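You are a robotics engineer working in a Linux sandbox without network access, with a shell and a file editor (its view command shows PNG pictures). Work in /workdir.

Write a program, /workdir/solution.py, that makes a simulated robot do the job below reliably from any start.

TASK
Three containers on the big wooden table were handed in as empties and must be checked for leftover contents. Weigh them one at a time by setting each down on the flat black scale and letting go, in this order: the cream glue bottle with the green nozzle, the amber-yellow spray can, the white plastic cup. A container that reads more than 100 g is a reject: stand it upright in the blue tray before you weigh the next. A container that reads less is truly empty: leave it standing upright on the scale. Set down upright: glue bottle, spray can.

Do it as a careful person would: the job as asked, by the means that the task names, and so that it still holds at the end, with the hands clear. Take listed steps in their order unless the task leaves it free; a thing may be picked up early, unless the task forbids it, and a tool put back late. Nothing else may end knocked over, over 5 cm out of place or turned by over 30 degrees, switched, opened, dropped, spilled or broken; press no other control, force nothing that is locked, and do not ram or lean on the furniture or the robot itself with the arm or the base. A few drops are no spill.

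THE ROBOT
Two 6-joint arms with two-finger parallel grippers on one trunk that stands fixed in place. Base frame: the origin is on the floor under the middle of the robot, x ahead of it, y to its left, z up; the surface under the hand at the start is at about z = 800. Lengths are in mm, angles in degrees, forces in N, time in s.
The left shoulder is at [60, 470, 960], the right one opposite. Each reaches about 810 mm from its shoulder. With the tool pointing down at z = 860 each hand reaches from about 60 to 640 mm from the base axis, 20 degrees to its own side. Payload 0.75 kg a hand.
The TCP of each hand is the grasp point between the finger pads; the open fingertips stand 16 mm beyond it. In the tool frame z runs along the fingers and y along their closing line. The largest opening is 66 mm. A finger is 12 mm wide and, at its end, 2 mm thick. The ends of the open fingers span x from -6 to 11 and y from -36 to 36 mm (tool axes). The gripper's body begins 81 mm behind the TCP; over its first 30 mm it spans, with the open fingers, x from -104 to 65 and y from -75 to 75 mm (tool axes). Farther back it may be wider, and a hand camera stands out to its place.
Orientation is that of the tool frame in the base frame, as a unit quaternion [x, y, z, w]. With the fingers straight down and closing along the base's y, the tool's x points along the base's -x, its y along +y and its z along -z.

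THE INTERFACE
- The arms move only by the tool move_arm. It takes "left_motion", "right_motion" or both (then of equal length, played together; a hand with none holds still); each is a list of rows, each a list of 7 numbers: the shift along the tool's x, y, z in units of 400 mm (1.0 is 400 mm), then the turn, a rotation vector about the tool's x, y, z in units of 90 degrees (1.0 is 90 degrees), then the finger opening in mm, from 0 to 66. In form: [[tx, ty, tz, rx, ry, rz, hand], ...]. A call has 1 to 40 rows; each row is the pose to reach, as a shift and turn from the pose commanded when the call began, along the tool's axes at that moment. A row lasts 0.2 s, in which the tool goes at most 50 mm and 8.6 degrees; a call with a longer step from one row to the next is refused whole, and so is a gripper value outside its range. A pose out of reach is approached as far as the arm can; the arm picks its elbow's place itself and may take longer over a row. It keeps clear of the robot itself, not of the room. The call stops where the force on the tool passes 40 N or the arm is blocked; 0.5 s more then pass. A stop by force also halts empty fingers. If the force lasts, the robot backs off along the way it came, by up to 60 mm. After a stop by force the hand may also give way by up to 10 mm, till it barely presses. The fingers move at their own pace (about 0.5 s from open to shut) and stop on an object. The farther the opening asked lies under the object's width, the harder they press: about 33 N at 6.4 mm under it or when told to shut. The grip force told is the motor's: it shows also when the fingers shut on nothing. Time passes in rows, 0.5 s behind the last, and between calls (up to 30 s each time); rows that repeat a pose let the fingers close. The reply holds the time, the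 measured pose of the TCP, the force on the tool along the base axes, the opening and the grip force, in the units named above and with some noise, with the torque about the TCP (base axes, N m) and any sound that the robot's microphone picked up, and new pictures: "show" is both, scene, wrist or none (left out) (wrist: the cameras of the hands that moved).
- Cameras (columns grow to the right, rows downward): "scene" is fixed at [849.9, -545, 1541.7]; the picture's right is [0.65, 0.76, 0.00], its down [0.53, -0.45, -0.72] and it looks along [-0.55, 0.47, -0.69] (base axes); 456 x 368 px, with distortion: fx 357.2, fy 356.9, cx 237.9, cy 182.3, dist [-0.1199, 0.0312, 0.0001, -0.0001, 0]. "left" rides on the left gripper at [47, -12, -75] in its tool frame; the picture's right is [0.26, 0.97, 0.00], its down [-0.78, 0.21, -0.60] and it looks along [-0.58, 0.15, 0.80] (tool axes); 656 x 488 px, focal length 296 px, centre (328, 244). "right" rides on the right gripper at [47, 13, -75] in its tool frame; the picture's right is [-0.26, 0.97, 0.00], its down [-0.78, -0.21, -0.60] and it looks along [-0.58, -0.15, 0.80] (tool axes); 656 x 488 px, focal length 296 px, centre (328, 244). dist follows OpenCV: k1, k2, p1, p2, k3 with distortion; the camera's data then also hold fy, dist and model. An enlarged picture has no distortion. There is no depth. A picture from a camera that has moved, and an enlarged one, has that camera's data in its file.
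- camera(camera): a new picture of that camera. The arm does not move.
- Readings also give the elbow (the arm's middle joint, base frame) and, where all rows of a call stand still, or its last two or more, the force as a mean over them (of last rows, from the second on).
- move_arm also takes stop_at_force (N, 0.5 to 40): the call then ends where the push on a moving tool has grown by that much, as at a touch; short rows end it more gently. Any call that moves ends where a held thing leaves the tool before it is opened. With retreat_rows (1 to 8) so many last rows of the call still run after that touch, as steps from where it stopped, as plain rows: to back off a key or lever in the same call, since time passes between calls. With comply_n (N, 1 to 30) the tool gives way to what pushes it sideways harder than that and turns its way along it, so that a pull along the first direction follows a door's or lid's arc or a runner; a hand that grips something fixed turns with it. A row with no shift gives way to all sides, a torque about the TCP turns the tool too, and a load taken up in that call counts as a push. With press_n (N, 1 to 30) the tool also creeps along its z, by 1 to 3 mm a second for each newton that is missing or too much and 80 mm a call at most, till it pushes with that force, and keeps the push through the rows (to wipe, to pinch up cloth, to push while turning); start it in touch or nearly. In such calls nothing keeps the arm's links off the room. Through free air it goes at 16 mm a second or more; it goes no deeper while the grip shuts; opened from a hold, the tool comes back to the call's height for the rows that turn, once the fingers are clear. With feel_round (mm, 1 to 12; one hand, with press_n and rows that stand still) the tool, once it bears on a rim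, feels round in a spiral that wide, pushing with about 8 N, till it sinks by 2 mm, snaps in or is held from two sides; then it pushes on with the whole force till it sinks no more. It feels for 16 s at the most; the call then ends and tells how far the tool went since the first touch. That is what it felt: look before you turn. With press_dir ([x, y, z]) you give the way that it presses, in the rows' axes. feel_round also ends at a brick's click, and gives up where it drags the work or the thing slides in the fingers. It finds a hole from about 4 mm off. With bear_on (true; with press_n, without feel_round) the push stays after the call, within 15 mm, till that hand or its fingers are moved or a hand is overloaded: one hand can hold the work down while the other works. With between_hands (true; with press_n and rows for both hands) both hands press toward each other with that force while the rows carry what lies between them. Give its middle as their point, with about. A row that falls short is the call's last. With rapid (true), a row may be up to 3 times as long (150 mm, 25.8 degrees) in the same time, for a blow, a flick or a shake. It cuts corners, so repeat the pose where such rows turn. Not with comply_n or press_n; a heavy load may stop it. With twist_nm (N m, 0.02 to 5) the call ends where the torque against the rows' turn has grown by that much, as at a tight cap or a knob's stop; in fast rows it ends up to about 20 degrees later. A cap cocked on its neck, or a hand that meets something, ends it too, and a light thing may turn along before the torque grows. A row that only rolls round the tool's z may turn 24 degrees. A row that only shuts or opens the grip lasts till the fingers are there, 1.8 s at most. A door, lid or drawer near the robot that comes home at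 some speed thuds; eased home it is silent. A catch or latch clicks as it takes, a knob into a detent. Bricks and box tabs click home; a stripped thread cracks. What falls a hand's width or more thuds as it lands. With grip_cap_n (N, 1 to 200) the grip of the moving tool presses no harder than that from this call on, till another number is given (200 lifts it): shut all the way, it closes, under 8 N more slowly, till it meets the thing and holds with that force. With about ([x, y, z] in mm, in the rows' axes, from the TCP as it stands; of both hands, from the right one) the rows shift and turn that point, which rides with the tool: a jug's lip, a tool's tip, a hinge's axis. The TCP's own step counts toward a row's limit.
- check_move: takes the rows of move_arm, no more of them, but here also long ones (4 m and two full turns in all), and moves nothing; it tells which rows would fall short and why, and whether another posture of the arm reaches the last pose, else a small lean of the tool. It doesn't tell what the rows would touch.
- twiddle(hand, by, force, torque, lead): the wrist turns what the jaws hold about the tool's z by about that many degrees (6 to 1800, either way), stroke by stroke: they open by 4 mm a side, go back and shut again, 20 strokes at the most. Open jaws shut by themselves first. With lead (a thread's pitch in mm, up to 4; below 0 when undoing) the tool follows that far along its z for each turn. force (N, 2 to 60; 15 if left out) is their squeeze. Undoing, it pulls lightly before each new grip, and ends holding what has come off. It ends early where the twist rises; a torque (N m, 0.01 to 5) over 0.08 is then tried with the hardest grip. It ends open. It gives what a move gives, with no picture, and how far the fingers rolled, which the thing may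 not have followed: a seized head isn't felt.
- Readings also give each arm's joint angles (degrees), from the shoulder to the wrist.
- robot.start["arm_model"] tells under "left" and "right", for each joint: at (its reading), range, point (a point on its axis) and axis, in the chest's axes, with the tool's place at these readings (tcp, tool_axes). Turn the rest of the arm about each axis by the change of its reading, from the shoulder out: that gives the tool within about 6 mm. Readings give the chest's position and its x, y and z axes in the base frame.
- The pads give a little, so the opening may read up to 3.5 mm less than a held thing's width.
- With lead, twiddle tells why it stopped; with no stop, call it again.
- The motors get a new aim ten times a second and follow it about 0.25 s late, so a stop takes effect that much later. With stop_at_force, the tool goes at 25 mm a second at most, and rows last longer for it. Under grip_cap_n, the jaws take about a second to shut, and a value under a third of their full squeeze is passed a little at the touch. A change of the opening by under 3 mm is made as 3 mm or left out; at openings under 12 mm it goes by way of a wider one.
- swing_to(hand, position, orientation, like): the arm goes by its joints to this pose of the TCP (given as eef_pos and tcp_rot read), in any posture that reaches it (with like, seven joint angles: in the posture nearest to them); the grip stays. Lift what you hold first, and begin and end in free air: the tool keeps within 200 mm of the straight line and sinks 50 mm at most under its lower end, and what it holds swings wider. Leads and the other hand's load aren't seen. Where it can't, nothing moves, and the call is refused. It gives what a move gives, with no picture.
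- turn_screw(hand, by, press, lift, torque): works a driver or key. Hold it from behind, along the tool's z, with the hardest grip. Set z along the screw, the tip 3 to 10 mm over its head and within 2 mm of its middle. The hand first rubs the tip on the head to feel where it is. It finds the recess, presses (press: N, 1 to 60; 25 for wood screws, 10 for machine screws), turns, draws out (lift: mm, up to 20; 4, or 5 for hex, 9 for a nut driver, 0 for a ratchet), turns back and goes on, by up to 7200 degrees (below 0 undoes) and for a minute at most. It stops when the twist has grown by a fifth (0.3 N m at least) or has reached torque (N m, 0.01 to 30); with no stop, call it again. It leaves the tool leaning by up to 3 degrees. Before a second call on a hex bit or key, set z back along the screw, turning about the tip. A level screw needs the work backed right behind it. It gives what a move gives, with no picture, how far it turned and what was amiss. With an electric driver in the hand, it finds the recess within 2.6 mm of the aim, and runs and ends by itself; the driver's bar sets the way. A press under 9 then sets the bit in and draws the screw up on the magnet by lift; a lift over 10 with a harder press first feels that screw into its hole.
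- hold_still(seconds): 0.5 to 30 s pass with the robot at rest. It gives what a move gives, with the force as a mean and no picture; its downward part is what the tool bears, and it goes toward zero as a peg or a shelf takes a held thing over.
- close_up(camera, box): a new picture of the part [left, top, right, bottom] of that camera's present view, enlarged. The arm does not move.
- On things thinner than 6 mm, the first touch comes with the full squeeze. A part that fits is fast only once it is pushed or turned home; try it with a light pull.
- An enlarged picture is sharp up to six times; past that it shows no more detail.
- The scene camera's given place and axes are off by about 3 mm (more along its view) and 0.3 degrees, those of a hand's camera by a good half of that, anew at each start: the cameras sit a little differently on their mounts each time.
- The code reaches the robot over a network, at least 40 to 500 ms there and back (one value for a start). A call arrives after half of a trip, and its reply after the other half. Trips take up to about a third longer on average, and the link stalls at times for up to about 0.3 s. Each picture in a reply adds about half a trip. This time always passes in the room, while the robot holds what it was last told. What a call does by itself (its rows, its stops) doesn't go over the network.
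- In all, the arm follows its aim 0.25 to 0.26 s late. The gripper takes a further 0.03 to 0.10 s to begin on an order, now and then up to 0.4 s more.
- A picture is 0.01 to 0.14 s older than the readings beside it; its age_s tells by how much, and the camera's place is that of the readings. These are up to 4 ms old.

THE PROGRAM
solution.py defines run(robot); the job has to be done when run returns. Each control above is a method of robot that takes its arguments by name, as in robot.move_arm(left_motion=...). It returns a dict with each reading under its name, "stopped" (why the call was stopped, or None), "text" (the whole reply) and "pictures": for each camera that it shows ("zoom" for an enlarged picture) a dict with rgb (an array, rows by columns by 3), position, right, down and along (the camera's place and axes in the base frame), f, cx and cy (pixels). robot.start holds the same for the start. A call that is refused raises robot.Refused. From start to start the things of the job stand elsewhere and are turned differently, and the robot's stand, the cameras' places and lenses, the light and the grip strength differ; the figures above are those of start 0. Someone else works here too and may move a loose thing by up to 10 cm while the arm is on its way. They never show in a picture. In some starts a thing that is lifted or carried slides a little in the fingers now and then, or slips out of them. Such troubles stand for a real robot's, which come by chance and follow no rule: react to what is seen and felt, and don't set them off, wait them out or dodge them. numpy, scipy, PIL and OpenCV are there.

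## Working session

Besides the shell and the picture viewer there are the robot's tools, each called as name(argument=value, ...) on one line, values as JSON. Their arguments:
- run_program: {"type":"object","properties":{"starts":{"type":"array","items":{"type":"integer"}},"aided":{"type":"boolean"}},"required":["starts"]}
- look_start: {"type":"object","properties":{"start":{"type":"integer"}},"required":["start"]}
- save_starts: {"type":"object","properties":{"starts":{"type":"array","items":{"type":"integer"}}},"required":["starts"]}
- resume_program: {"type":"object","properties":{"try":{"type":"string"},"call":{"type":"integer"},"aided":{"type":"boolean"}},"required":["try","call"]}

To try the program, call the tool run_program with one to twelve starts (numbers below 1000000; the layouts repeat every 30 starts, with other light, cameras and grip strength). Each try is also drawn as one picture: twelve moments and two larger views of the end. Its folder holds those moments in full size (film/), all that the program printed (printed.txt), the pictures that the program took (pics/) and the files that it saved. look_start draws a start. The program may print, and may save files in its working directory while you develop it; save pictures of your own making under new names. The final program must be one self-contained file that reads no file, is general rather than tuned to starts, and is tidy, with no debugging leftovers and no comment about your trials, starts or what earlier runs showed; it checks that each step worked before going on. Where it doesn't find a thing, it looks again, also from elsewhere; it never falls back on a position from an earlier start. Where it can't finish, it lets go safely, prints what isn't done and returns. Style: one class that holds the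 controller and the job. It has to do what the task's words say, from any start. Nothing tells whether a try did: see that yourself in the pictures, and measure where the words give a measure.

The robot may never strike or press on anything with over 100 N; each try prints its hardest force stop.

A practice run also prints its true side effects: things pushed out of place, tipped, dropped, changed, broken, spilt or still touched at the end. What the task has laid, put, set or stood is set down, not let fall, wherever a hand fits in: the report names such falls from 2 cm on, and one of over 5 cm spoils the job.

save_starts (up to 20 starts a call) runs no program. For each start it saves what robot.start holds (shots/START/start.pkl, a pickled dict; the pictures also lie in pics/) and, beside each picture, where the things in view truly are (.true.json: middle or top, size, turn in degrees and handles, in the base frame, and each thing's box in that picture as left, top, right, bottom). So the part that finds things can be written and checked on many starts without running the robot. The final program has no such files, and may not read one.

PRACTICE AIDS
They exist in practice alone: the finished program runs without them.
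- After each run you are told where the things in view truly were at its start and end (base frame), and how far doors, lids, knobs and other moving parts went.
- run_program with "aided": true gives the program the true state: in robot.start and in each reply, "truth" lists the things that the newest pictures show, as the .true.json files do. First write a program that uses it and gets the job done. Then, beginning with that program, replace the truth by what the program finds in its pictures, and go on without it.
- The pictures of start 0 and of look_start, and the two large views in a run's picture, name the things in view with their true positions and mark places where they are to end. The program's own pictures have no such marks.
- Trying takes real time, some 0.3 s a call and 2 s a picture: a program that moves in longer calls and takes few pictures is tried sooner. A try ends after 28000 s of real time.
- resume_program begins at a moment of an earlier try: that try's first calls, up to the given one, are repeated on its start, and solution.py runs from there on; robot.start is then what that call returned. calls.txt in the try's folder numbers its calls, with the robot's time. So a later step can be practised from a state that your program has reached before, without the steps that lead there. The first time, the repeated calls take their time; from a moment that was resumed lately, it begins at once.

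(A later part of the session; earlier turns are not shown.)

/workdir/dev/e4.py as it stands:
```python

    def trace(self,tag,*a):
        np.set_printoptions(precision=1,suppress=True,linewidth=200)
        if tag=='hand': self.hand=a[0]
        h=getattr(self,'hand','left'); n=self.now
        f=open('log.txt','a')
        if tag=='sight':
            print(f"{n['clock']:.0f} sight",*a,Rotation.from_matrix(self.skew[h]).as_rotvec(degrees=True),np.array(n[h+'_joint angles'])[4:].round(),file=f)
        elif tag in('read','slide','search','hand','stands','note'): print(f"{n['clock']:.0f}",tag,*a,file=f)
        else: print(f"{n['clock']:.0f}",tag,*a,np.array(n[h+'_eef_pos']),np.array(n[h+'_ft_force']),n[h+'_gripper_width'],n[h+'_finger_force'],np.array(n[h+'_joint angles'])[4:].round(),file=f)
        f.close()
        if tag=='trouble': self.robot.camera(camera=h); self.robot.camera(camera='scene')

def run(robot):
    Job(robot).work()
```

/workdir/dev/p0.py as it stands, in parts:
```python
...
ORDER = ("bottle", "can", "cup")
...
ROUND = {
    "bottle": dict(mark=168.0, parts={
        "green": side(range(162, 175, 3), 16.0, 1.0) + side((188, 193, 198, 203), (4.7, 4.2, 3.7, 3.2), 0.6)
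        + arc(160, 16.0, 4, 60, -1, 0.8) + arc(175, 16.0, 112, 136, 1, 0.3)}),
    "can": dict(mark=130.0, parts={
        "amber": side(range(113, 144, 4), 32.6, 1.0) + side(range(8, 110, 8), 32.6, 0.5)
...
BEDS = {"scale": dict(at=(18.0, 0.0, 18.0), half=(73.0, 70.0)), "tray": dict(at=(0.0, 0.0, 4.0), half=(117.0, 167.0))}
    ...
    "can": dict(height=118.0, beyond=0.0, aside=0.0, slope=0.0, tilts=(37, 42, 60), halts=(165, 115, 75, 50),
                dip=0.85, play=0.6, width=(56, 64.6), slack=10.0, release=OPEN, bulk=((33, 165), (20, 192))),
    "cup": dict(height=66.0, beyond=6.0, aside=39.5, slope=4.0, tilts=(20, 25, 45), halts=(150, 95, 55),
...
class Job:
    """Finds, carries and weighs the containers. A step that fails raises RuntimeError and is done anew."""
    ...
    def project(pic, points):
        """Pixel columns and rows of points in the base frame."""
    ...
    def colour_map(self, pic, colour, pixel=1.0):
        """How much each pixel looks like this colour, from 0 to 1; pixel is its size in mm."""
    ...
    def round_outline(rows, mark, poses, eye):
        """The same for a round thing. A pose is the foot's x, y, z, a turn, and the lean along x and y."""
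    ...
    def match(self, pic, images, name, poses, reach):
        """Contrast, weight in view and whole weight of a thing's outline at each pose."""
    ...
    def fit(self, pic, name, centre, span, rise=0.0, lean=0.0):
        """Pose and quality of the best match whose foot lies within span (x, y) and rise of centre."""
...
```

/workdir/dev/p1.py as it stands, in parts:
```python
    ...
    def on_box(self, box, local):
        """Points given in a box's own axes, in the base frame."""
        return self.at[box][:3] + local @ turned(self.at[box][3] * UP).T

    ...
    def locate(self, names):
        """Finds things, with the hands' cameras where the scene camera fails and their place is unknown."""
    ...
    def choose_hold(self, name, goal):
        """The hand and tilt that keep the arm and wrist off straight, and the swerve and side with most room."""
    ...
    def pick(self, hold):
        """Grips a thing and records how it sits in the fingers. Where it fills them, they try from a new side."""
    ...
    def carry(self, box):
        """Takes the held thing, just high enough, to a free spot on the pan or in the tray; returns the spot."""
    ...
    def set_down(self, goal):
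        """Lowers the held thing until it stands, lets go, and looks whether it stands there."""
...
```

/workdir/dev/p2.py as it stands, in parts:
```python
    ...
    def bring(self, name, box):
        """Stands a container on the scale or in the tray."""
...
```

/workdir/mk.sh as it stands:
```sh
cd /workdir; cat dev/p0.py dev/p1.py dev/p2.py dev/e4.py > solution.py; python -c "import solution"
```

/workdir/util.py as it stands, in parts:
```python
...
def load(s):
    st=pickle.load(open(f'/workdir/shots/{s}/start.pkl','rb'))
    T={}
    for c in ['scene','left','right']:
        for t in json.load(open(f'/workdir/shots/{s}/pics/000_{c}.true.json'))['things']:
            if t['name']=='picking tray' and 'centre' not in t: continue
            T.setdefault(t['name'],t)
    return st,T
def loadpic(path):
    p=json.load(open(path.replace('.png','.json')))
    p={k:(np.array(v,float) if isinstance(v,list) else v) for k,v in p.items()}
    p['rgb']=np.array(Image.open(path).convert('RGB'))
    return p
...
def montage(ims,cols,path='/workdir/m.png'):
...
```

run_program(starts=[24,13,6,7], aided=true)

```text
start 24: the program ran to its end; ended at 552 s after 359 calls; force stops 6, the hardest at 40 N; side effects: none; picture: runs/018_start24/film.png
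truly, at the start (base frame, mm): glue bottle middle [369.0, 291.0, 902.0], turned -28.0 degrees; parts scale pan top [518.0, 75.0, 818.0], turned -90.0 degrees; picking tray top [450.0, -250.0, 804.0], turned -90.0 degrees; lacquer spray can middle [544.0, 222.0, 888.0], turned 179.0 degrees; mixing cup middle [348.0, 10.0, 840.0], turned -90.0 degrees; lacquer spray can nozzle middle [544.0, 222.0, 985.0], slid to -0.0 (shut 0.0, open 5.0); parts scale tare button middle [414.0, 20.0, 819.0], slid to -0.0 (shut 0.0, open 2.0); parts scale middle [500.0, 75.0, 809.0], turned -90.0 degrees; picking tray middle [450.0, -250.0, 825.0], turned -90.0 degrees
truly, at the end (base frame, mm): glue bottle middle [369.0, 291.0, 902.0], turned -28.0 degrees; parts scale pan top [518.0, 75.0, 818.0], turned -90.0 degrees; picking tray top [450.0, -250.0, 804.0], turned -90.0 degrees; lacquer spray can middle [519.0, 103.0, 906.0], turned 145.0 degrees; mixing cup middle [348.0, 10.0, 840.0], turned -90.0 degrees; lacquer spray can nozzle middle [519.0, 103.0, 1003.0], slid to -0.0 (shut 0.0, open 5.0); picking tray middle [450.0, -250.0, 825.0], turned -90.0 degrees
truly, parts that move: lacquer spray can nozzle slides from 0 (shut) to 5 (open) mm: -0 at the start, -0 to -0 on the way, -0 at the end; parts scale tare button slides from 0 (shut) to 2 (open) mm: -0 at the start, -0 to -0 on the way, -0 at the end; doweled stile left dowel slides from 0 (shut) to 14 (open) mm: 0 at the start, 0 to 0 on the way, 0 at the end; cordless driver switch slides from 0 (shut) to 12 (open) mm: 0 at the start, 0 to 0 on the way, 0 at the end; cordless driver direction switch slides from 0 (shut) to 12 (open) mm: 0 at the start, 0 to 0 on the way, 0 at the end
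can: the right hand fell short by 41 mm
can: stopped in row 3 (right hand): the force on the tool passed its limit at 40 N (the readings are from after the stop); the commanded pose is now the measured one
can: stopped in row 2 (right hand): the force on the tool passed its limit at 40 N (the readings are from after the stop); the commanded pose is now the measured one
can: stopped in row 2 (right hand): the force on the tool passed its limit at 40 N (the readings are from after the stop); the commanded pose is now the measured one
can: stopped in row 2 (right hand): the force on the tool passed its limit at 40 N (the readings are from after the stop); the commanded pose is now the measured one
can: stopped in row 2 (right hand): the force on the tool passed its limit at 40 N (the readings are from after the stop); the commanded pose is now the measured one
can: stopped in row 1 (right hand): the force on the tool passed its limit at 40 N (the readings are from after the stop); the commanded pose is now the measured one
FAIL the can did not get to the tray

start 13: the program ran to its end; ended at 182 s after 133 calls; force stops 0; side effects: none; picture: runs/018_start13/film.png
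truly, at the start (base frame, mm): glue bottle middle [274.0, 168.0, 902.0], turned -138.0 degrees; parts scale pan top [418.0, -25.0, 818.0], turned -90.0 degrees; picking tray top [350.0, -350.0, 804.0], turned -90.0 degrees; lacquer spray can middle [436.0, 224.0, 888.0], turned 151.0 degrees; mixing cup middle [248.0, -90.0, 840.0], turned -90.0 degrees; lacquer spray can nozzle middle [436.0, 224.0, 985.0], slid to -0.0 (shut 0.0, open 5.0); picking tray middle [350.0, -350.0, 825.0], turned -90.0 degrees; parts scale tare button middle [314.0, -80.0, 819.0], slid to -0.0 (shut 0.0, open 2.0); parts scale middle [400.0, -25.0, 809.0], turned -90.0 degrees; poplar keystone middle [550.0, -250.0, 815.0], turned -85.0 degrees; rough poplar panel middle [570.0, -460.0, 809.0], turned -88.0 degrees; walnut test board middle [680.0, -260.0, 811.0], turned -87.0 degrees; sander battery pack middle [734.0, -277.0, 880.0], turned 10.0 degrees
truly, at the end (base frame, mm): glue bottle middle [274.0, 168.0, 902.0], turned -138.0 degrees; parts scale pan top [418.0, -25.0, 818.0], turned -90.0 degrees; picking tray top [350.0, -350.0, 804.0], turned -90.0 degrees; lacquer spray can middle [389.0, -428.0, 892.0], turned 93.0 degrees; mixing cup middle [248.0, -90.0, 840.0], turned -90.0 degrees; lacquer spray can nozzle middle [389.0, -428.0, 989.0], slid to -0.0 (shut 0.0, open 5.0); picking tray middle [350.0, -350.0, 825.0], turned -90.0 degrees; parts scale tare button middle [314.0, -80.0, 819.0], slid to -0.0 (shut 0.0, open 2.0); poplar keystone middle [550.0, -250.0, 815.0], turned -85.0 degrees
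truly, parts that move: lacquer spray can nozzle slides from 0 (shut) to 5 (open) mm: -0 at the start, -0 to 2 on the way, -0 at the end; parts scale tare button slides from 0 (shut) to 2 (open) mm: -0 at the start, -0 to -0 on the way, -0 at the end; doweled stile left dowel slides from 0 (shut) to 14 (open) mm: 0 at the start, 0 to 0 on the way, 0 at the end; cordless driver switch slides from 0 (shut) to 12 (open) mm: 0 at the start, 0 to 0 on the way, 0 at the end
can: it slid in the fingers
can: it is not where it was
can: it is not where it was
can: it is not where it was
can: it is not where it was
can: it is not where it was
can: it is not where it was
FAIL the can did not get to the scale

start 6: the program ran to its end; ended at 541 s after 377 calls; force stops 0; side effects: none; picture: runs/018_start6/film.png
truly, at the start (base frame, mm): glue bottle middle [368.0, 219.0, 902.0], turned 57.0 degrees; parts scale pan top [468.0, 75.0, 818.0], turned -90.0 degrees; picking tray top [345.0, -283.0, 804.0], turned 92.0 degrees; lacquer spray can middle [523.0, 310.0, 888.0], turned 178.0 degrees; mixing cup middle [298.0, 10.0, 840.0], turned -90.0 degrees; parts scale tare button middle [364.0, 20.0, 819.0], slid to -0.0 (shut 0.0, open 2.0); picking tray middle [345.0, -283.0, 825.0], turned 92.0 degrees; parts scale middle [450.0, 75.0, 809.0], turned -90.0 degrees; lacquer spray can nozzle middle [523.0, 310.0, 985.0], slid to -0.0 (shut 0.0, open 5.0); poplar keystone middle [600.0, -150.0, 815.0], turned -85.0 degrees; rough poplar panel middle [620.0, -360.0, 809.0], turned -88.0 degrees
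truly, at the end (base frame, mm): glue bottle middle [368.0, 219.0, 902.0], turned 57.0 degrees; parts scale pan top [468.0, 75.0, 818.0], turned -90.0 degrees; picking tray top [345.0, -283.0, 804.0], turned 92.0 degrees; lacquer spray can middle [390.0, -362.0, 892.0], turned 37.0 degrees; mixing cup middle [298.0, 10.0, 840.0], turned -90.0 degrees; lacquer spray can nozzle middle [390.0, -362.0, 989.0], slid to -0.0 (shut 0.0, open 5.0); picking tray middle [345.0, -283.0, 825.0], turned 92.0 degrees
truly, parts that move: parts scale tare button slides from 0 (shut) to 2 (open) mm: -0 at the start, -0 to -0 on the way, -0 at the end; lacquer spray can nozzle slides from 0 (shut) to 5 (open) mm: -0 at the start, -0 to -0 on the way, -0 at the end; cordless driver switch slides from 0 (shut) to 12 (open) mm: 0 at the start, 0 to 0 on the way, 0 at the end; cordless driver direction switch slides from 0 (shut) to 12 (open) mm: 0 at the start, 0 to 0 on the way, 0 at the end; doweled stile left dowel slides from 0 (shut) to 14 (open) mm: 0 at the start, 0 to 0 on the way, 0 at the end
can: it is not where it was
can: it is not where it was
can: it is not where it was

start 7: the program ran to its end; ended at 88 s after 55 calls; force stops 0; side effects: none; picture: runs/018_start7/film.png
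truly, at the start (base frame, mm): glue bottle middle [447.0, 314.0, 902.0], turned -111.0 degrees; parts scale pan top [518.0, 75.0, 818.0], turned -90.0 degrees; picking tray top [424.0, -230.0, 804.0], turned -95.0 degrees; lacquer spray can middle [563.0, 293.0, 888.0], turned 73.0 degrees; mixing cup middle [348.0, 10.0, 840.0], turned -90.0 degrees; lacquer spray can nozzle middle [563.0, 293.0, 985.0], slid to -0.0 (shut 0.0, open 5.0); parts scale tare button middle [414.0, 20.0, 819.0], slid to -0.0 (shut 0.0, open 2.0); picking tray middle [424.0, -230.0, 825.0], turned -95.0 degrees; parts scale middle [500.0, 75.0, 809.0], turned -90.0 degrees
truly, at the end (base frame, mm): glue bottle middle [447.0, 314.0, 902.0], turned -111.0 degrees; parts scale pan top [518.0, 75.0, 818.0], turned -90.0 degrees; picking tray top [424.0, -230.0, 804.0], turned -95.0 degrees; lacquer spray can middle [563.0, 293.0, 888.0], turned 73.0 degrees; mixing cup middle [348.0, 10.0, 840.0], turned -90.0 degrees; lacquer spray can nozzle middle [563.0, 293.0, 985.0], slid to -0.0 (shut 0.0, open 5.0); picking tray middle [424.0, -230.0, 825.0], turned -95.0 degrees
truly, parts that move: lacquer spray can nozzle slides from 0 (shut) to 5 (open) mm: -0 at the start, -0 to -0 on the way, -0 at the end; parts scale tare button slides from 0 (shut) to 2 (open) mm: -0 at the start, -0 to -0 on the way, -0 at the end
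can: it is not where it was
can: it is not where it was
can: it is not where it was
can: it is not where it was
can: it is not where it was
can: it is not where it was
FAIL the can did not get to the scale
```

```bash
cd /workdir && for s in 24 13 6 7; do echo == $s; cut -c1-250 runs/018_start$s/out.txt | sed 's/stopped in row.*measured one/STOP/' ; done
```

```text
== 24
left grip 65.1 down (153.0, [497.0, 41.0, 906.0], 0) stands (155.0, [495.0, 41.0, 906.0], 0)
right grip 65.1 down (109.0, [491.0, -328.0, 893.0], 3) stands (108.0, [489.0, -326.0, 892.0], 0)
right grip 63.6 down (142.0, [501.0, 48.0, 906.0], 0) stands (142.0, [501.0, 49.0, 906.0], 0)
right grip 63.6 down (92.0, [491.0, -326.0, 893.0], 3) stands (91.0, [491.0, -327.0, 892.0], 0)
right grip 63.6 TROUBLE (RuntimeError('the right hand fell short by 41 mm'),) (81.0, [497.0, -330.0, 892.0], 0)
right grip 64.7 down (133.0, [506.0, 64.0, 906.0], 1) stands (132.0, [507.0, 65.0, 906.0], 0)
right grip 64.0 TROUBLE (RuntimeError('STOP'),) (140.0, [506.0, 73.0, 942.0], 2)
right grip 63.6 TROUBLE (RuntimeError('STOP'),) (141.0, [507.0, 78.0, 941.0], 3)
right grip 63.6 TROUBLE (RuntimeError('STOP'),) (144.0, [506.0, 82.0, 940.0], 3)
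right grip 63.6 TROUBLE (RuntimeError('STOP'),) (143.0, [508.0, 87.0, 946.0], 2)
right grip 63.6 TROUBLE (RuntimeError('STOP'),) (146.0, [513.0, 95.0, 950.0], 1)
right grip 63.6 TROUBLE (RuntimeError('STOP'),) (146.0, [516.0, 100.0, 951.0], 1)
== 13
left grip 64.3 down (132.0, [416.0, -29.0, 906.0], 0) stands (131.0, [416.0, -28.0, 906.0], 0)
right grip 65.3 TROUBLE (RuntimeError('it slid in the fingers'),) (141.0, [418.0, -23.0, 906.0], 0)
right grip 64.6 down (93.0, [388.0, -427.0, 892.0], 1) stands (93.0, [389.0, -428.0, 892.0], 0)
TROUBLE (RuntimeError('it is not where it was'),) (93.0, [389.0, -428.0, 892.0], 0)
TROUBLE (RuntimeError('it is not where it was'),) (93.0, [389.0, -428.0, 892.0], 0)
TROUBLE (RuntimeError('it is not where it was'),) (93.0, [389.0, -428.0, 892.0], 0)
TROUBLE (RuntimeError('it is not where it was'),) (93.0, [389.0, -428.0, 892.0], 0)
TROUBLE (RuntimeError('it is not where it was'),) (93.0, [389.0, -428.0, 892.0], 0)
TROUBLE (RuntimeError('it is not where it was'),) (93.0, [389.0, -428.0, 892.0], 0)
== 6
left grip 63.5 down (163.0, [450.0, 49.0, 906.0], 1) stands (163.0, [450.0, 48.0, 906.0], 0)
right grip 65.4 down (106.0, [390.0, -358.0, 893.0], 3) stands (109.0, [392.0, -358.0, 892.0], 0)
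TROUBLE (RuntimeError('it is not where it was'),) (109.0, [392.0, -358.0, 892.0], 0)
TROUBLE (RuntimeError('it is not where it was'),) (109.0, [392.0, -358.0, 892.0], 0)
TROUBLE (RuntimeError('it is not where it was'),) (109.0, [392.0, -358.0, 892.0], 0)
right grip 63.5 down (141.0, [452.0, 50.0, 906.0], 1) stands (141.0, [454.0, 51.0, 906.0], 0)
right grip 63.5 down (88.0, [387.0, -359.0, 893.0], 3) stands (93.0, [391.0, -359.0, 892.0], 0)
right grip 64.4 down (116.0, [450.0, 54.0, 906.0], 0) stands (116.0, [450.0, 54.0, 906.0], 0)
right grip 63.6 down (60.0, [387.0, -359.0, 893.0], 3) stands (66.0, [392.0, -360.0, 892.0], 0)
right grip 64.2 down (105.0, [446.0, 62.0, 906.0], 0) stands (106.0, [447.0, 62.0, 906.0], 0)
right grip 64.4 down (51.0, [389.0, -361.0, 892.0], 1) stands (54.0, [390.0, -361.0, 892.0], 0)
right grip 65.2 down (91.0, [451.0, 59.0, 906.0], 0) stands (91.0, [452.0, 59.0, 906.0], 0)
right grip 63.8 down (32.0, [387.0, -361.0, 893.0], 2) stands (37.0, [390.0, -362.0, 892.0], 0)
== 7
TROUBLE (RuntimeError('it is not where it was'),) (73.0, [563.0, 293.0, 888.0], 0)
TROUBLE (RuntimeError('it is not where it was'),) (73.0, [563.0, 293.0, 888.0], 0)
TROUBLE (RuntimeError('it is not where it was'),) (73.0, [563.0, 293.0, 888.0], 0)
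TROUBLE (RuntimeError('it is not where it was'),) (73.0, [563.0, 293.0, 888.0], 0)
TROUBLE (RuntimeError('it is not where it was'),) (73.0, [563.0, 293.0, 888.0], 0)
TROUBLE (RuntimeError('it is not where it was'),) (73.0, [563.0, 293.0, 888.0], 0)
```

View /workdir/runs/018_start24/film.png

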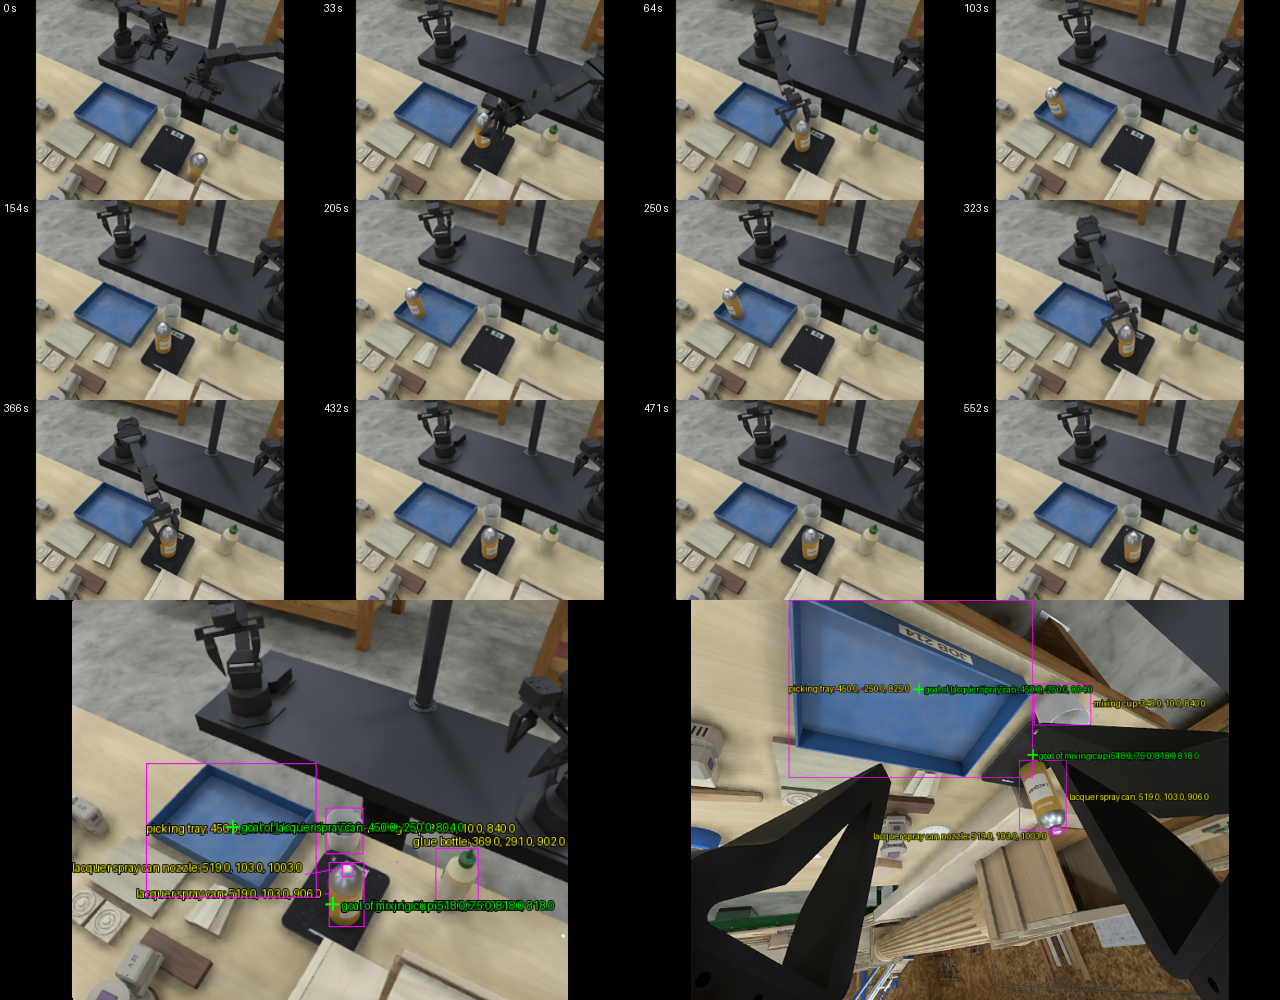

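```bash
cd /workdir && head -c 600 runs/018_start24/calls.txt; echo; grep -n "passed its limit" runs/018_start24/calls.txt | cut -c1-260 | head -3; ls runs/018_start24 runs/018_start13; sed -n 20,75p runs/018_start13/calls.txt | cut -c1-130
```

```text
1 0.2 s camera
2 5.6 s move_arm
3 9.5 s move_arm
4 9.8 s camera
5 11.9 s move_arm
6 12.1 s camera
7 13.7 s move_arm
8 13.9 s camera
9 15.8 s move_arm
10 16.0 s camera
11 17.4 s move_arm
12 17.6 s camera
13 19.1 s move_arm
14 19.3 s camera
15 21.3 s move_arm
16 22.3 s move_arm
17 23.8 s move_arm
18 25.2 s move_arm
19 25.4 s camera
20 27.9 s move_arm
21 29.3 s move_arm
22 29.5 s camera
23 32.7 s move_arm
24 32.9 s camera
25 33.4 s camera
26 35.4 s move_arm
27 36.3 s move_arm
28 39.1 s move_arm
29 41.8 s move_arm
30 42.1 s camera
31 43.6 s move_arm
32 44.9 s move_arm
33 48.3 s move_arm
34 48.5 s 
runs/018_start13:
calls.txt
film
film.png
out.txt
pics
printed.txt
solution.py

runs/018_start24:
calls.txt
film
film.png
out.txt
pics
printed.txt
solution.py
20 23.4 s move_arm
21 23.4 s camera
22 28.7 s move_arm
23 28.8 s camera
24 29.0 s camera
25 30.5 s move_arm
26 31.2 s move_arm
27 33.8 s move_arm
28 36.4 s move_arm
29 36.4 s camera
30 37.6 s move_arm
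31 38.8 s move_arm
32 41.9 s move_arm
33 42.0 s camera
34 42.4 s camera
35 44.8 s move_arm
36 44.9 s camera
37 48.1 s move_arm
38 48.1 s camera
39 49.9 s move_arm
40 50.0 s camera
41 51.2 s move_arm
42 51.3 s camera
43 53.0 s move_arm
44 53.1 s camera
45 54.6 s move_arm
46 55.3 s move_arm
47 56.5 s move_arm
48 57.6 s move_arm
49 57.7 s camera
50 60.2 s move_arm
51 61.3 s move_arm
52 61.4 s camera
53 61.8 s camera
54 64.4 s move_arm
55 66.9 s move_arm
56 68.3 s move_arm
57 69.5 s move_arm
58 72.6 s move_arm
59 74.8 s move_arm
60 74.8 s camera
61 77.9 s move_arm
62 78.0 s camera
63 79.9 s move_arm
64 80.0 s camera
65 81.3 s move_arm
66 81.4 s camera
67 83.1 s move_arm
68 83.8 s move_arm
69 83.9 s camera
70 85.7 s move_arm
71 86.4 s move_arm
72 87.8 s move_arm
73 88.9 s move_arm
74 89.0 s camera
75 91.4 s move_arm
```

```bash
cd /workdir && cat util.py | head -40; ls runs/018_start13/pics | grep png | sed -n 14,50p | tr '\n' ' '; ls runs/018_start13/film
```

```text
import json,pickle,numpy as np,cv2
from PIL import Image
def load(s):
    st=pickle.load(open(f'/workdir/shots/{s}/start.pkl','rb'))
    T={}
    for c in ['scene','left','right']:
        for t in json.load(open(f'/workdir/shots/{s}/pics/000_{c}.true.json'))['things']:
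            if t['name']=='picking tray' and 'centre' not in t: continue
            T.setdefault(t['name'],t)
    return st,T
def loadpic(path):
    p=json.load(open(path.replace('.png','.json')))
    p={k:(np.array(v,float) if isinstance(v,list) else v) for k,v in p.items()}
    p['rgb']=np.array(Image.open(path).convert('RGB'))
    return p
def proj(p,X):
    d=np.array(X,float)-p['position']
    x=d@p['right']/(d@p['along']); y=d@p['down']/(d@p['along'])
    if 'dist' in p:
        k1,k2=p['dist'][:2]; r2=x*x+y*y; s=1+k1*r2+k2*r2*r2; x=x*s;y=y*s
    return np.stack([p['cx']+p['f']*x,p['cy']+p.get('fy',p['f'])*y],-1)
def circ(c,r,z,n=48):
    a=np.linspace(0,2*np.pi,n+1)
    return np.c_[c[0]+r*np.cos(a),c[1]+r*np.sin(a),np.full(n+1,z)]
def rect(c,size,yaw,z):
    a=np.radians(yaw);u=np.array([np.cos(a),np.sin(a)]);v=np.array([-u[1],u[0]])
    return np.array([[*(np.array(c[:2])+i*u*size[0]/2+j*v*size[1]/2),z] for i,j in [(1,1),(1,-1),(-1,-1),(-1,1),(1,1)]])
def draw(im,p,X,col=(255,0,255),k=1):
    uv=proj(p,X)
    cv2.polylines(im,[np.round(np.clip(((uv+.5)*k-.5),-1e4,1e4)*16).astype(np.int32)],False,col,1,cv2.LINE_AA,4)
def montage(ims,cols,path='/workdir/m.png'):
    h=max(i.shape[0] for i in ims);w=max(i.shape[1] for i in ims)
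    rows=(len(ims)+cols-1)//cols
    W=np.zeros((rows*h,cols*w,3),np.uint8)
    for i,im in enumerate(ims):
        if im.ndim==2: im=np.dstack([im]*3)
        W[(i//cols)*h:(i//cols)*h+im.shape[0],(i%cols)*w:(i%cols)*w+im.shape[1]]=im
    Image.fromarray(W).save(path)
034_left.png 039_left.png 040_left.png 042_scene.png 044_right.png 047_right.png 049_right.png 051_right.png 057_scene.png 060_right.png 061_right.png 071_scene.png 073_right.png 076_right.png 078_right.png 081_right.png 087_scene.png 090_right.png 093_scene.png 094_right.png 100_right.png 105_right.png 106_right.png 108_scene.png 110_right.png 111_right.png 116_scene.png 118_right.png 119_right.png 124_scene.png 126_right.png 127_right.png 132_scene.png 134_right.png 135_right.png 140_scene.png 142_right.png 00_0s.png
01_13s.png
02_29s.png
03_45s.png
04_58s.png
05_75s.png
06_89s.png
07_115s.png
08_129s.png
09_148s.png
10_169s.png
11_182s.png
```

```bash
cd /workdir && python -c "
from util import *
d='runs/018_start13/pics/'
ims=[np.array(Image.open(d+n+'.png').convert('RGB')) for n in ['051_right','060_right','061_right','090_right','105_right','110_right']]
montage([cv2.resize(i,None,fx=.75,fy=.75,interpolation=cv2.INTER_AREA) for i in ims],3)"; ls runs/018_start13/pics | grep png | head -14 | tr '\n' ' '
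```

```text
000_left.png 000_right.png 000_scene.png 001_scene.png 005_left.png 007_left.png 009_left.png 013_left.png 015_left.png 021_scene.png 024_left.png 027_scene.png 028_left.png 034_left.png 
```

View /workdir/m.png

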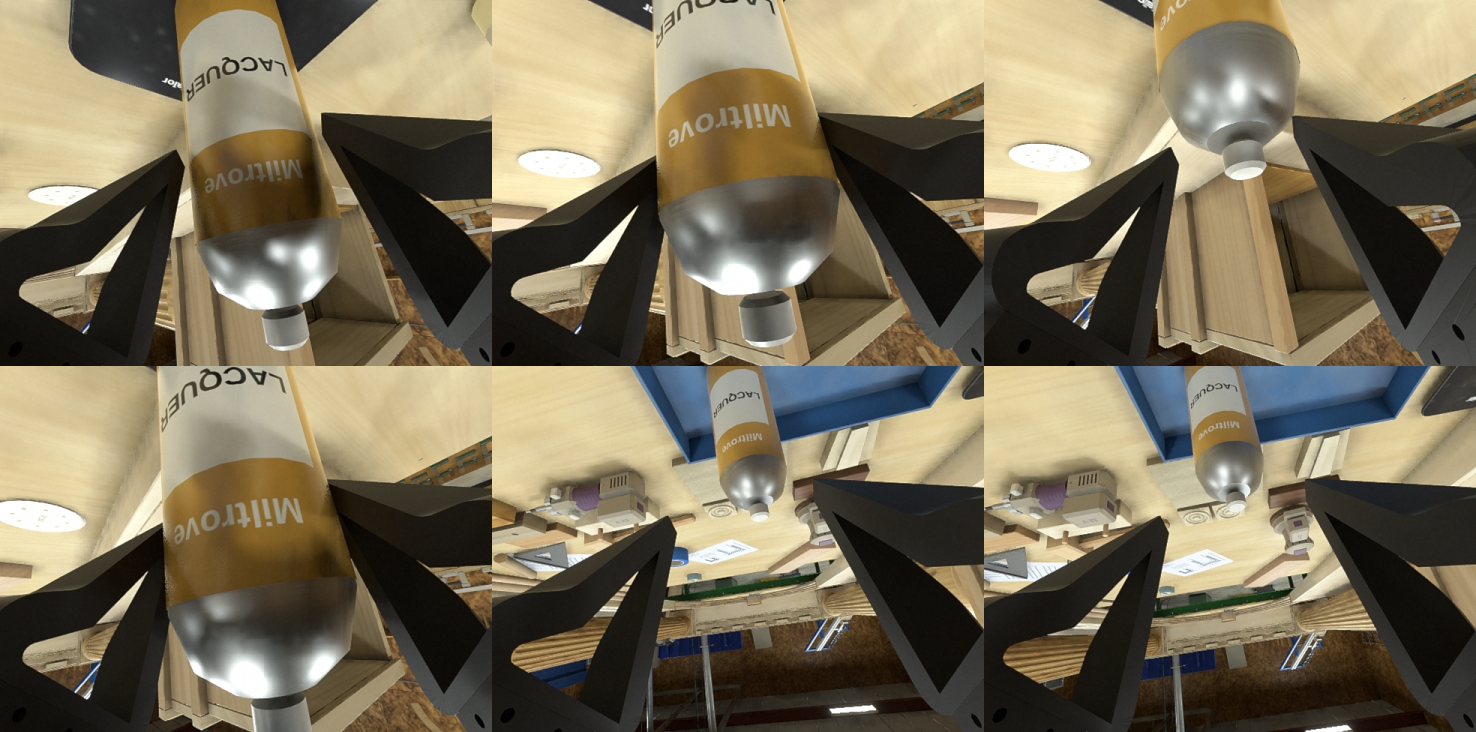

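```bash
cd /workdir && cat > solution.py <<'EOF'
def run(robot):
    s=robot.start
    print(s['right_gripper_width'], s['right_eef_pos'], s['right_ft_force'])
    r=robot.hold_still(seconds=0.5)
    print(r['right_gripper_width'], r['right_eef_pos'], r['right_ft_force'])
EOF
```

```text
(no output)
```

resume_program(try="018_start13", call=53)

```text
start 13: the program ran to its end; ended at 63 s after 1 calls; force stops 0; side effects: lacquer can nozzle is still touched; picture: runs/019_start13/film.png
truly, at the start (base frame, mm): glue bottle middle [274.0, 168.0, 902.0], turned -138.0 degrees; parts scale pan top [418.0, -25.0, 818.0], turned -90.0 degrees; picking tray top [350.0, -350.0, 804.0], turned -90.0 degrees; lacquer spray can middle [436.0, 224.0, 888.0], turned 151.0 degrees; mixing cup middle [248.0, -90.0, 840.0], turned -90.0 degrees; lacquer spray can nozzle middle [436.0, 224.0, 985.0], slid to -0.0 (shut 0.0, open 5.0); picking tray middle [350.0, -350.0, 825.0], turned -90.0 degrees; parts scale tare button middle [314.0, -80.0, 819.0], slid to -0.0 (shut 0.0, open 2.0); parts scale middle [400.0, -25.0, 809.0], turned -90.0 degrees; poplar keystone middle [550.0, -250.0, 815.0], turned -85.0 degrees; rough poplar panel middle [570.0, -460.0, 809.0], turned -88.0 degrees; walnut test board middle [680.0, -260.0, 811.0], turned -87.0 degrees; sander battery pack middle [734.0, -277.0, 880.0], turned 10.0 degrees
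truly, at the end (base frame, mm): glue bottle middle [274.0, 168.0, 902.0], turned -138.0 degrees; parts scale pan top [418.0, -25.0, 818.0], turned -90.0 degrees; picking tray top [350.0, -350.0, 804.0], turned -90.0 degrees; lacquer spray can middle [420.0, -26.0, 906.0], turned 141.0 degrees; mixing cup middle [248.0, -90.0, 840.0], turned -90.0 degrees; lacquer spray can nozzle middle [421.0, -25.0, 1004.0], slid to -0.0 (shut 0.0, open 5.0); parts scale middle [400.0, -25.0, 809.0], turned -90.0 degrees; parts scale tare button middle [314.0, -80.0, 819.0], slid to -0.0 (shut 0.0, open 2.0); poplar keystone middle [550.0, -250.0, 815.0], turned -85.0 degrees; picking tray middle [350.0, -350.0, 825.0], turned -90.0 degrees; walnut test board middle [680.0, -260.0, 811.0], turned -87.0 degrees; sander battery pack middle [734.0, -277.0, 880.0], turned 10.0 degrees
truly, parts that move: lacquer spray can nozzle slides from 0 (shut) to 5 (open) mm: -0 at the start, -0 to -0 on the way, -0 at the end; parts scale tare button slides from 0 (shut) to 2 (open) mm: -0 at the start, -0 to -0 on the way, -0 at the end
55.4 [415.2, -25.1, 1015.2] [1.3, -0.5, -6.6]
16.3 [414.2, -25.3, 1021.8] [-6.0, -5.8, -3.7]
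```

```bash
cd /workdir && sh mk.sh && cat > dev/t_tray.py <<'EOF'
import sys; sys.path.insert(0,'/workdir')
from util import *
import solution as S
class R: pass
def job(run):
    r=R(); r.start=dict(load(int(run.split('start')[1])%40 if int(run.split('start')[1])<40 else 0)[0])
    return S.Job(r)
for run,pics,foot in [('018_start13',['105_right','110_right','118_right','126_right'],(389,-428,804)),('018_start7',None,(563,293,800)),('018_start6',None,(392,-358,804))]:
    J=job(run)
    import glob,os
    if pics is None:
        pics=[os.path.basename(p)[:-4] for p in sorted(glob.glob(f'runs/{run}/pics/*t.png'))]
        pics=pics[2:5] if '7' in run[-1] else [p for p in pics if 70<int(p[:3])<100]
    for n in pics:
        p=loadpic(f'runs/{run}/pics/{n}.png'); p['camera']=n[4:]
        pose,q=J.fit(p,'can',np.array(foot,float),(42,42),rise=36,lean=0.04)
        ims={c:J.colour_map(p,c,1) for c in ('amber','grey')}
        print(run,n,np.round(pose[:3]-foot),np.round(pose[4:],2),round(q,2),J.match(p,ims,'can',pose[None],4)[:,0].round(1),np.round(p['position']))
EOF
python dev/t_tray.py
```

```text
018_start13 105_right [16. 12. -4.] [0.07 0.03] 0.42 [28.5 69.  76.4] [ 193. -425. 1083.]
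018_start13 110_right [ 24.   7. -11.] [0.03 0.05] 0.4 [27.8 69.  76.4] [ 212. -432. 1101.]
018_start13 118_right [22.  8. -8.] [0.04 0.04] 0.41 [28.4 69.5 76.4] [ 206. -432. 1098.]
018_start13 126_right [23.  8. -9.] [0.04 0.05] 0.41 [28.7 69.5 76.4] [ 209. -434. 1098.]
018_start7 005_left [  1.   1. -10.] [0.08 0.04] 0.61 [39.8 65.  76.4] [ 373.  346. 1068.]
018_start7 007_left [-36.   5.  11.] [0.17 0.06] 0.38 [24.4 61.8 76.4] [ 403.  333. 1020.]
018_start7 009_left [-36.   5.  11.] [0.18 0.06] 0.39 [24.5 61.8 76.4] [ 403.  333. 1020.]
018_start6 076_right [-4. -9. -0.] [-0.05 -0.04] 0.3 [22.2 66.  76.4] [ 292. -346.  934.]
018_start6 081_right [ -1.  -5. -17.] [ 0.05 -0.03] 0.61 [41.1 67.2 76.4] [ 170. -337. 1036.]
018_start6 082_right [ -1.  -5. -17.] [ 0.04 -0.03] 0.63 [41.8 67.2 76.4] [ 169. -337. 1036.]
018_start6 087_right [ 16.  10. -16.] [0.19 0.  ] 0.46 [29.3 64.5 76.4] [ 201. -403. 1071.]
018_start6 090_right [3. 0. 3.] [-0.   -0.07] 0.51 [33.6 65.  76.4] [ 246. -386. 1018.]
018_start6 092_right [ 8. -2.  2.] [-0.03 -0.05] 0.44 [31.  66.8 76.4] [ 259. -384. 1001.]
018_start6 093_right [ 6. -2.  2.] [ 0.   -0.05] 0.48 [33.8 66.  76.4] [ 259. -385. 1001.]
```

```bash
cd /workdir && for n in bottle can cup; do cat runs/01[67]_*/log.txt | grep -E "sight (left|right) $n" | sed -E 's/.*\] ([0-9.]+) \[[^]]*\] \[[^]]*\]$/\1/' | sort -n | awk -v n=$n '{a[NR]=$1} END{print n,NR,a[1],a[2],a[3],a[int(NR*.05)],a[int(NR*.5)],a[NR]}'; done; cat runs/01[67]_*/log.txt | grep stands | awk '{print $3}' | sort -n | head -8 | tr '\n' ' '
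cat > dev/t_tray2.py <<'EOF'
exec(open('dev/t_tray.py').read().split('for run,pics')[0])
ims=[]
for run,n,foot in [('018_start13','110_right',(389,-428,804)),('018_start6','076_right',(392,-358,804)),('018_start7','007_left',(563,293,800))]:
    J=job(run); p=loadpic(f'runs/{run}/pics/{n}.png'); p['camera']=n[4:]
    pose,q=J.fit(p,'can',np.array(foot,float),(42,42),rise=36,lean=0.04)
    im=p['rgb'].copy()
    for c,rows in S.ROUND['can']['parts'].items():
        pts=J.round_outline(rows,130,pose[None],p['position'])[0][0]
        for u,v in zip(*J.project(p,pts)): cv2.circle(im,(int(u),int(v)),2,(255,0,255),-1)
    m=np.dstack([np.nan_to_num(J.colour_map(p,'amber')),np.nan_to_num(J.colour_map(p,'grey')),np.zeros(im.shape[:2])])
    ims+=[im[:330,100:560],(m*255).astype(np.uint8)[:330,100:560]]
montage(ims[::2]+ims[1::2],3)
EOF
python dev/t_tray2.py
```

```text
bottle 119 0.66 0.66 0.7 0.71 0.86 0.98
can 315 0.52 0.53 0.53 0.56 0.65 0.74
cup 58 0.68 0.68 0.7 0.68 0.85 0.94
0.48 0.48 0.51 0.53 0.53 0.53 0.54 0.54 
```

View /workdir/m.png

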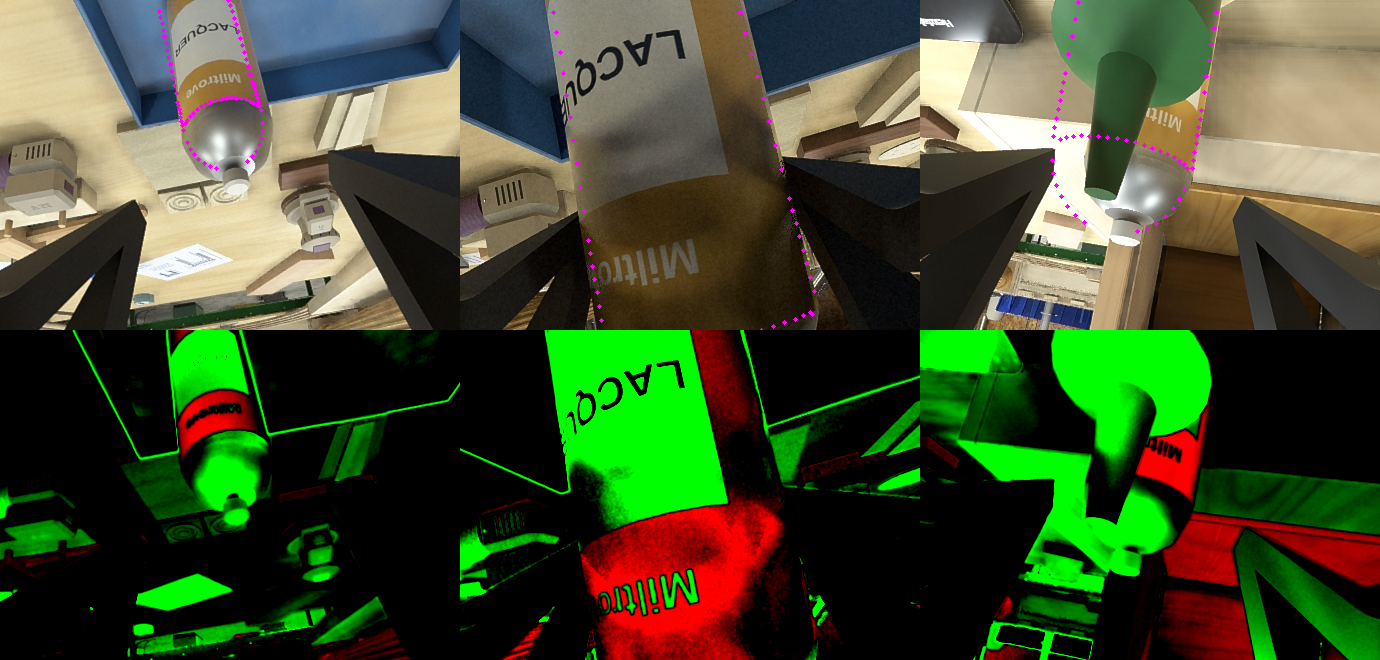

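```bash
cd /workdir && cat > dev/e9.py <<'EOF'

    def trace(self,tag,*a):
        pass

def run(robot):
    import pickle
    np.set_printoptions(precision=1,suppress=True,linewidth=200)
    class W:
        def __init__(s): s.start=dict(robot.start); s.Refused=robot.Refused
        def __getattr__(s,k):
            def f(**kw):
                r=getattr(robot,k)(**kw)
                if k=='move_arm' and 'right_motion' in kw:
                    print(round(r['clock']),len(kw['right_motion']),np.array(r['right_eef_pos']),np.array(r['right_ft_force']),np.array(r['right_joint angles']).round(),r['right_gripper_width'],(r['stopped'] or '')[:30],file=open('out.txt','a'))
                return r
            return f
    w=W()
    w.start['pictures']={c:robot.camera(camera=c)['pictures'][c] for c in ('scene','left','right')}
    J=Job(w)
    J.wood={k:v for k,v in pickle.load(open('/workdir/dev/wood24.pkl','rb')).items()} if False else WOOD
    J.locate([*BEDS,*ORDER])
    hold=J.choose_hold('can',J.on_box('tray',BEDS['tray']['at']))
    print(hold,J.at['can'])
    try:
        J.pick(hold); J.set_down(J.carry('tray'))
    except RuntimeError as e: print(e)
EOF
python - <<'EOF'
import sys; sys.path.insert(0,'/workdir')
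exec(open('/workdir/dev/t_tray.py').read().split('for run,pics')[0])
J=job('018_start24')
open('/workdir/dev/wood.py','w').write('\nWOOD='+repr({k:v.round(1).tolist() for k,v in J.wood.items()})+'\nWOOD={k:np.array(v) for k,v in WOOD.items()}\n')
EOF
cat dev/p0.py dev/p1.py dev/p2.py dev/e9.py dev/wood.py | sed 's/width=(56, 64.6)/width=(56, 66.5)/' > solution.py; awk '$2>288 && $2<345' runs/018_start24/calls.txt | tr '\n' ';' | sed 's/ s / /g; s/move_arm/m/g; s/camera/c/g'; ls runs/018_start24/pics | grep scene.png | tr '\n' ' '
```

```text
195 289.0 m;196 290.0 m;197 292.8 m;198 295.5 m;199 295.7 c;200 297.2 m;201 298.6 m;202 302.0 m;203 302.3 c;204 302.9 c;205 306.0 m;206 306.4 c;207 310.4 m;208 310.6 c;209 312.8 m;210 313.1 c;211 314.6 m;212 314.9 c;213 316.8 m;214 317.0 c;215 318.4 m;216 318.7 c;217 320.1 m;218 320.3 c;219 322.5 m;220 324.3 m;221 325.6 m;222 325.9 c;223 328.6 m;224 330.2 m;225 331.5 m;226 331.7 c;227 334.6 m;228 337.4 m;229 340.1 m;230 341.5 m;231 342.8 m;000_scene.png 001_scene.png 023_scene.png 029_scene.png 045_scene.png 062_scene.png 068_scene.png 084_scene.png 101_scene.png 107_scene.png 122_scene.png 138_scene.png 144_scene.png 159_scene.png 181_scene.png 197_scene.png 218_scene.png 223_scene.png 237_scene.png 254_scene.png 267_scene.png 279_scene.png 292_scene.png 308_scene.png 321_scene.png 333_scene.png 345_scene.png 359_scene.png 371_scene.png 383_scene.png 
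```

resume_program(try="018_start24", call=205)

```text
start 24: the program ran to its end; ended at 312 s after 9 calls; force stops 2, the hardest at 40 N; side effects: lacquer can tipped; picture: runs/020_start24/film.png
truly, at the start (base frame, mm): glue bottle middle [369.0, 291.0, 902.0], turned -28.0 degrees; parts scale pan top [518.0, 75.0, 818.0], turned -90.0 degrees; picking tray top [450.0, -250.0, 804.0], turned -90.0 degrees; lacquer spray can middle [544.0, 222.0, 888.0], turned 179.0 degrees; mixing cup middle [348.0, 10.0, 840.0], turned -90.0 degrees; lacquer spray can nozzle middle [544.0, 222.0, 985.0], slid to -0.0 (shut 0.0, open 5.0); parts scale tare button middle [414.0, 20.0, 819.0], slid to -0.0 (shut 0.0, open 2.0); parts scale middle [500.0, 75.0, 809.0], turned -90.0 degrees; picking tray middle [450.0, -250.0, 825.0], turned -90.0 degrees
truly, at the end (base frame, mm): glue bottle middle [369.0, 291.0, 902.0], turned -28.0 degrees; parts scale pan top [518.0, 75.0, 818.0], turned -90.0 degrees; picking tray top [450.0, -250.0, 804.0], turned -90.0 degrees; lacquer spray can middle [529.0, 107.0, 850.0], turned 179.0 degrees; mixing cup middle [348.0, 10.0, 840.0], turned -90.0 degrees; parts scale tare button middle [414.0, 20.0, 819.0], slid to -0.0 (shut 0.0, open 2.0); picking tray middle [450.0, -250.0, 825.0], turned -90.0 degrees; poplar keystone middle [650.0, -150.0, 815.0], turned -85.0 degrees; parts scale middle [500.0, 75.0, 809.0], turned -90.0 degrees; lacquer spray can nozzle middle [531.0, 204.0, 849.0], slid to -0.0 (shut 0.0, open 5.0); walnut test board middle [780.0, -160.0, 811.0], turned -87.0 degrees; sander battery pack middle [834.0, -177.0, 880.0], turned 10.0 degrees; rough poplar panel middle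 [670.0, -360.0, 809.0], turned -88.0 degrees
truly, parts that move: lacquer spray can nozzle slides from 0 (shut) to 5 (open) mm: -0 at the start, -0 to -0 on the way, -0 at the end; parts scale tare button slides from 0 (shut) to 2 (open) mm: -0 at the start, -0 to -0 on the way, -0 at the end; cordless driver switch slides from 0 (shut) to 12 (open) mm: 0 at the start, 0 to 0 on the way, 0 at the end; orbital sander pad turns from 0 (shut) to 360 (open) degrees: 0 at the start, 0 to 0 on the way, 0 at the end
{'name': 'can', 'hand': 'right', 'tilt': 60, 'swerve': np.float64(0.0), 'wall': 1} [555.1 121.7 818.    0. ]
the right hand fell short by 132 mm
```

```bash
cd /workdir && cat runs/020_start24/out.txt
```

```text
308 9 [ 470.9 -105.9 1020.2] [-3.2  4.2 -8.6] [  43.   12.    0.   94.  172.  -30. -174.] 65.9 
309 7 [ 469.1 -105.4 1050.8] [ -3.1   5.7 -10.2] [  43.   10.    0.   91.  172.  -34. -174.] 65.9 
310 6 [ 465.9 -104.1 1068.4] [-1.9  3.8 -8.4] [  44.    9.    0.   89.  172.  -36. -174.] 65.9 
311 6 [ 464.5 -102.7 1077.4] [ 2.4  5.  -4.1] [  44.    9.    0.   88.  172.  -38. -174.] 65.9 
312 6 [ 464.2 -102.8 1082.4] [-0.4  3.  -9. ] [  44.    8.    0.   87.  172.  -38. -174.] 65.9 
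```

```bash
cd /workdir && awk '$2>342 && $2<400' runs/018_start24/calls.txt | tr '\n' ';' | sed 's/ s / /g; s/move_arm/m/g; s/camera/c/g'; echo; grep -o '"age_s[^,]*\|"clock[^,]*\|"time[^,]*' runs/018_start24/pics/237_scene.json; cat runs/020_start24/calls.txt | head -3; ls runs/018_start24/pics | grep png | awk -F_ '$1>215 && $1<270' | tr '\n' ' '
```

```text
231 342.8 m;232 346.2 m;233 349.2 m;234 349.4 c;235 353.6 m;236 353.8 c;237 356.0 m;238 356.2 c;239 357.9 m;240 358.2 c;241 360.2 m;242 360.4 c;243 362.7 m;244 364.3 m;245 365.6 m;246 365.9 c;247 368.5 m;248 370.1 m;249 371.2 m;250 371.4 c;251 374.3 m;252 377.1 m;253 379.9 m;254 381.8 m;255 383.1 m;256 386.4 m;257 389.4 m;258 389.7 c;259 393.6 m;260 393.8 c;261 395.9 m;262 396.2 c;263 397.7 m;264 398.1 c;265 399.8 m;
"age_s": 0.029}
1 0.2 s camera
2 5.6 s move_arm
3 9.5 s move_arm
218_scene.png 221_right.png 223_scene.png 224_right.png 229_right.png 234_right.png 235_right.png 237_scene.png 239_right.png 241_right.png 243_right.png 245_right.png 247_right.png 249_right.png 254_scene.png 258_right.png 267_scene.png 269_right.png 
```

```bash
cd /workdir && cat > dev/e9.py <<'EOF'

    def trace(self,tag,*a):
        if tag in('hand','trouble','in','grip','down'): print(tag,*[x for x in a if not isinstance(x,np.ndarray)],file=open('out.txt','a'))

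def run(robot):
    np.set_printoptions(precision=0,suppress=True,linewidth=200)
    class W:
        log=False
        def __init__(s): s.start=dict(robot.start); s.Refused=robot.Refused
        def __getattr__(s,k):
            def f(**kw):
                r=getattr(robot,k)(**kw)
                if k=='move_arm' and 'right_motion' in kw and r['right_gripper_width']<65.7:
                    print(round(r['clock']),len(kw['right_motion']),np.array(r['right_eef_pos']),np.array(r['right_ft_force']),np.array(r['right_joint angles']).round(),r['right_gripper_width'],(r['stopped'] or '')[:30],file=open('out.txt','a'))
                return r
            return f
    w=W()
    J=Job(w)
    spot=J.spot
    global ATTEMPTS
    ATTEMPTS=2
    for name,xy in PLAN:
        J.spot=lambda hold,box: np.array([*xy,818.]) if box=='scale' else spot(hold,box)
        try:
            J.bring(name,'scale'); J.bring(name,'tray')
        except RuntimeError as e: print(e); break
EOF
(cat dev/p0.py dev/p1.py dev/p2.py dev/e9.py; echo "PLAN=[('bottle',(530,95)),('can',(530,95))]") > solution.py
```

```text
(no output)
```

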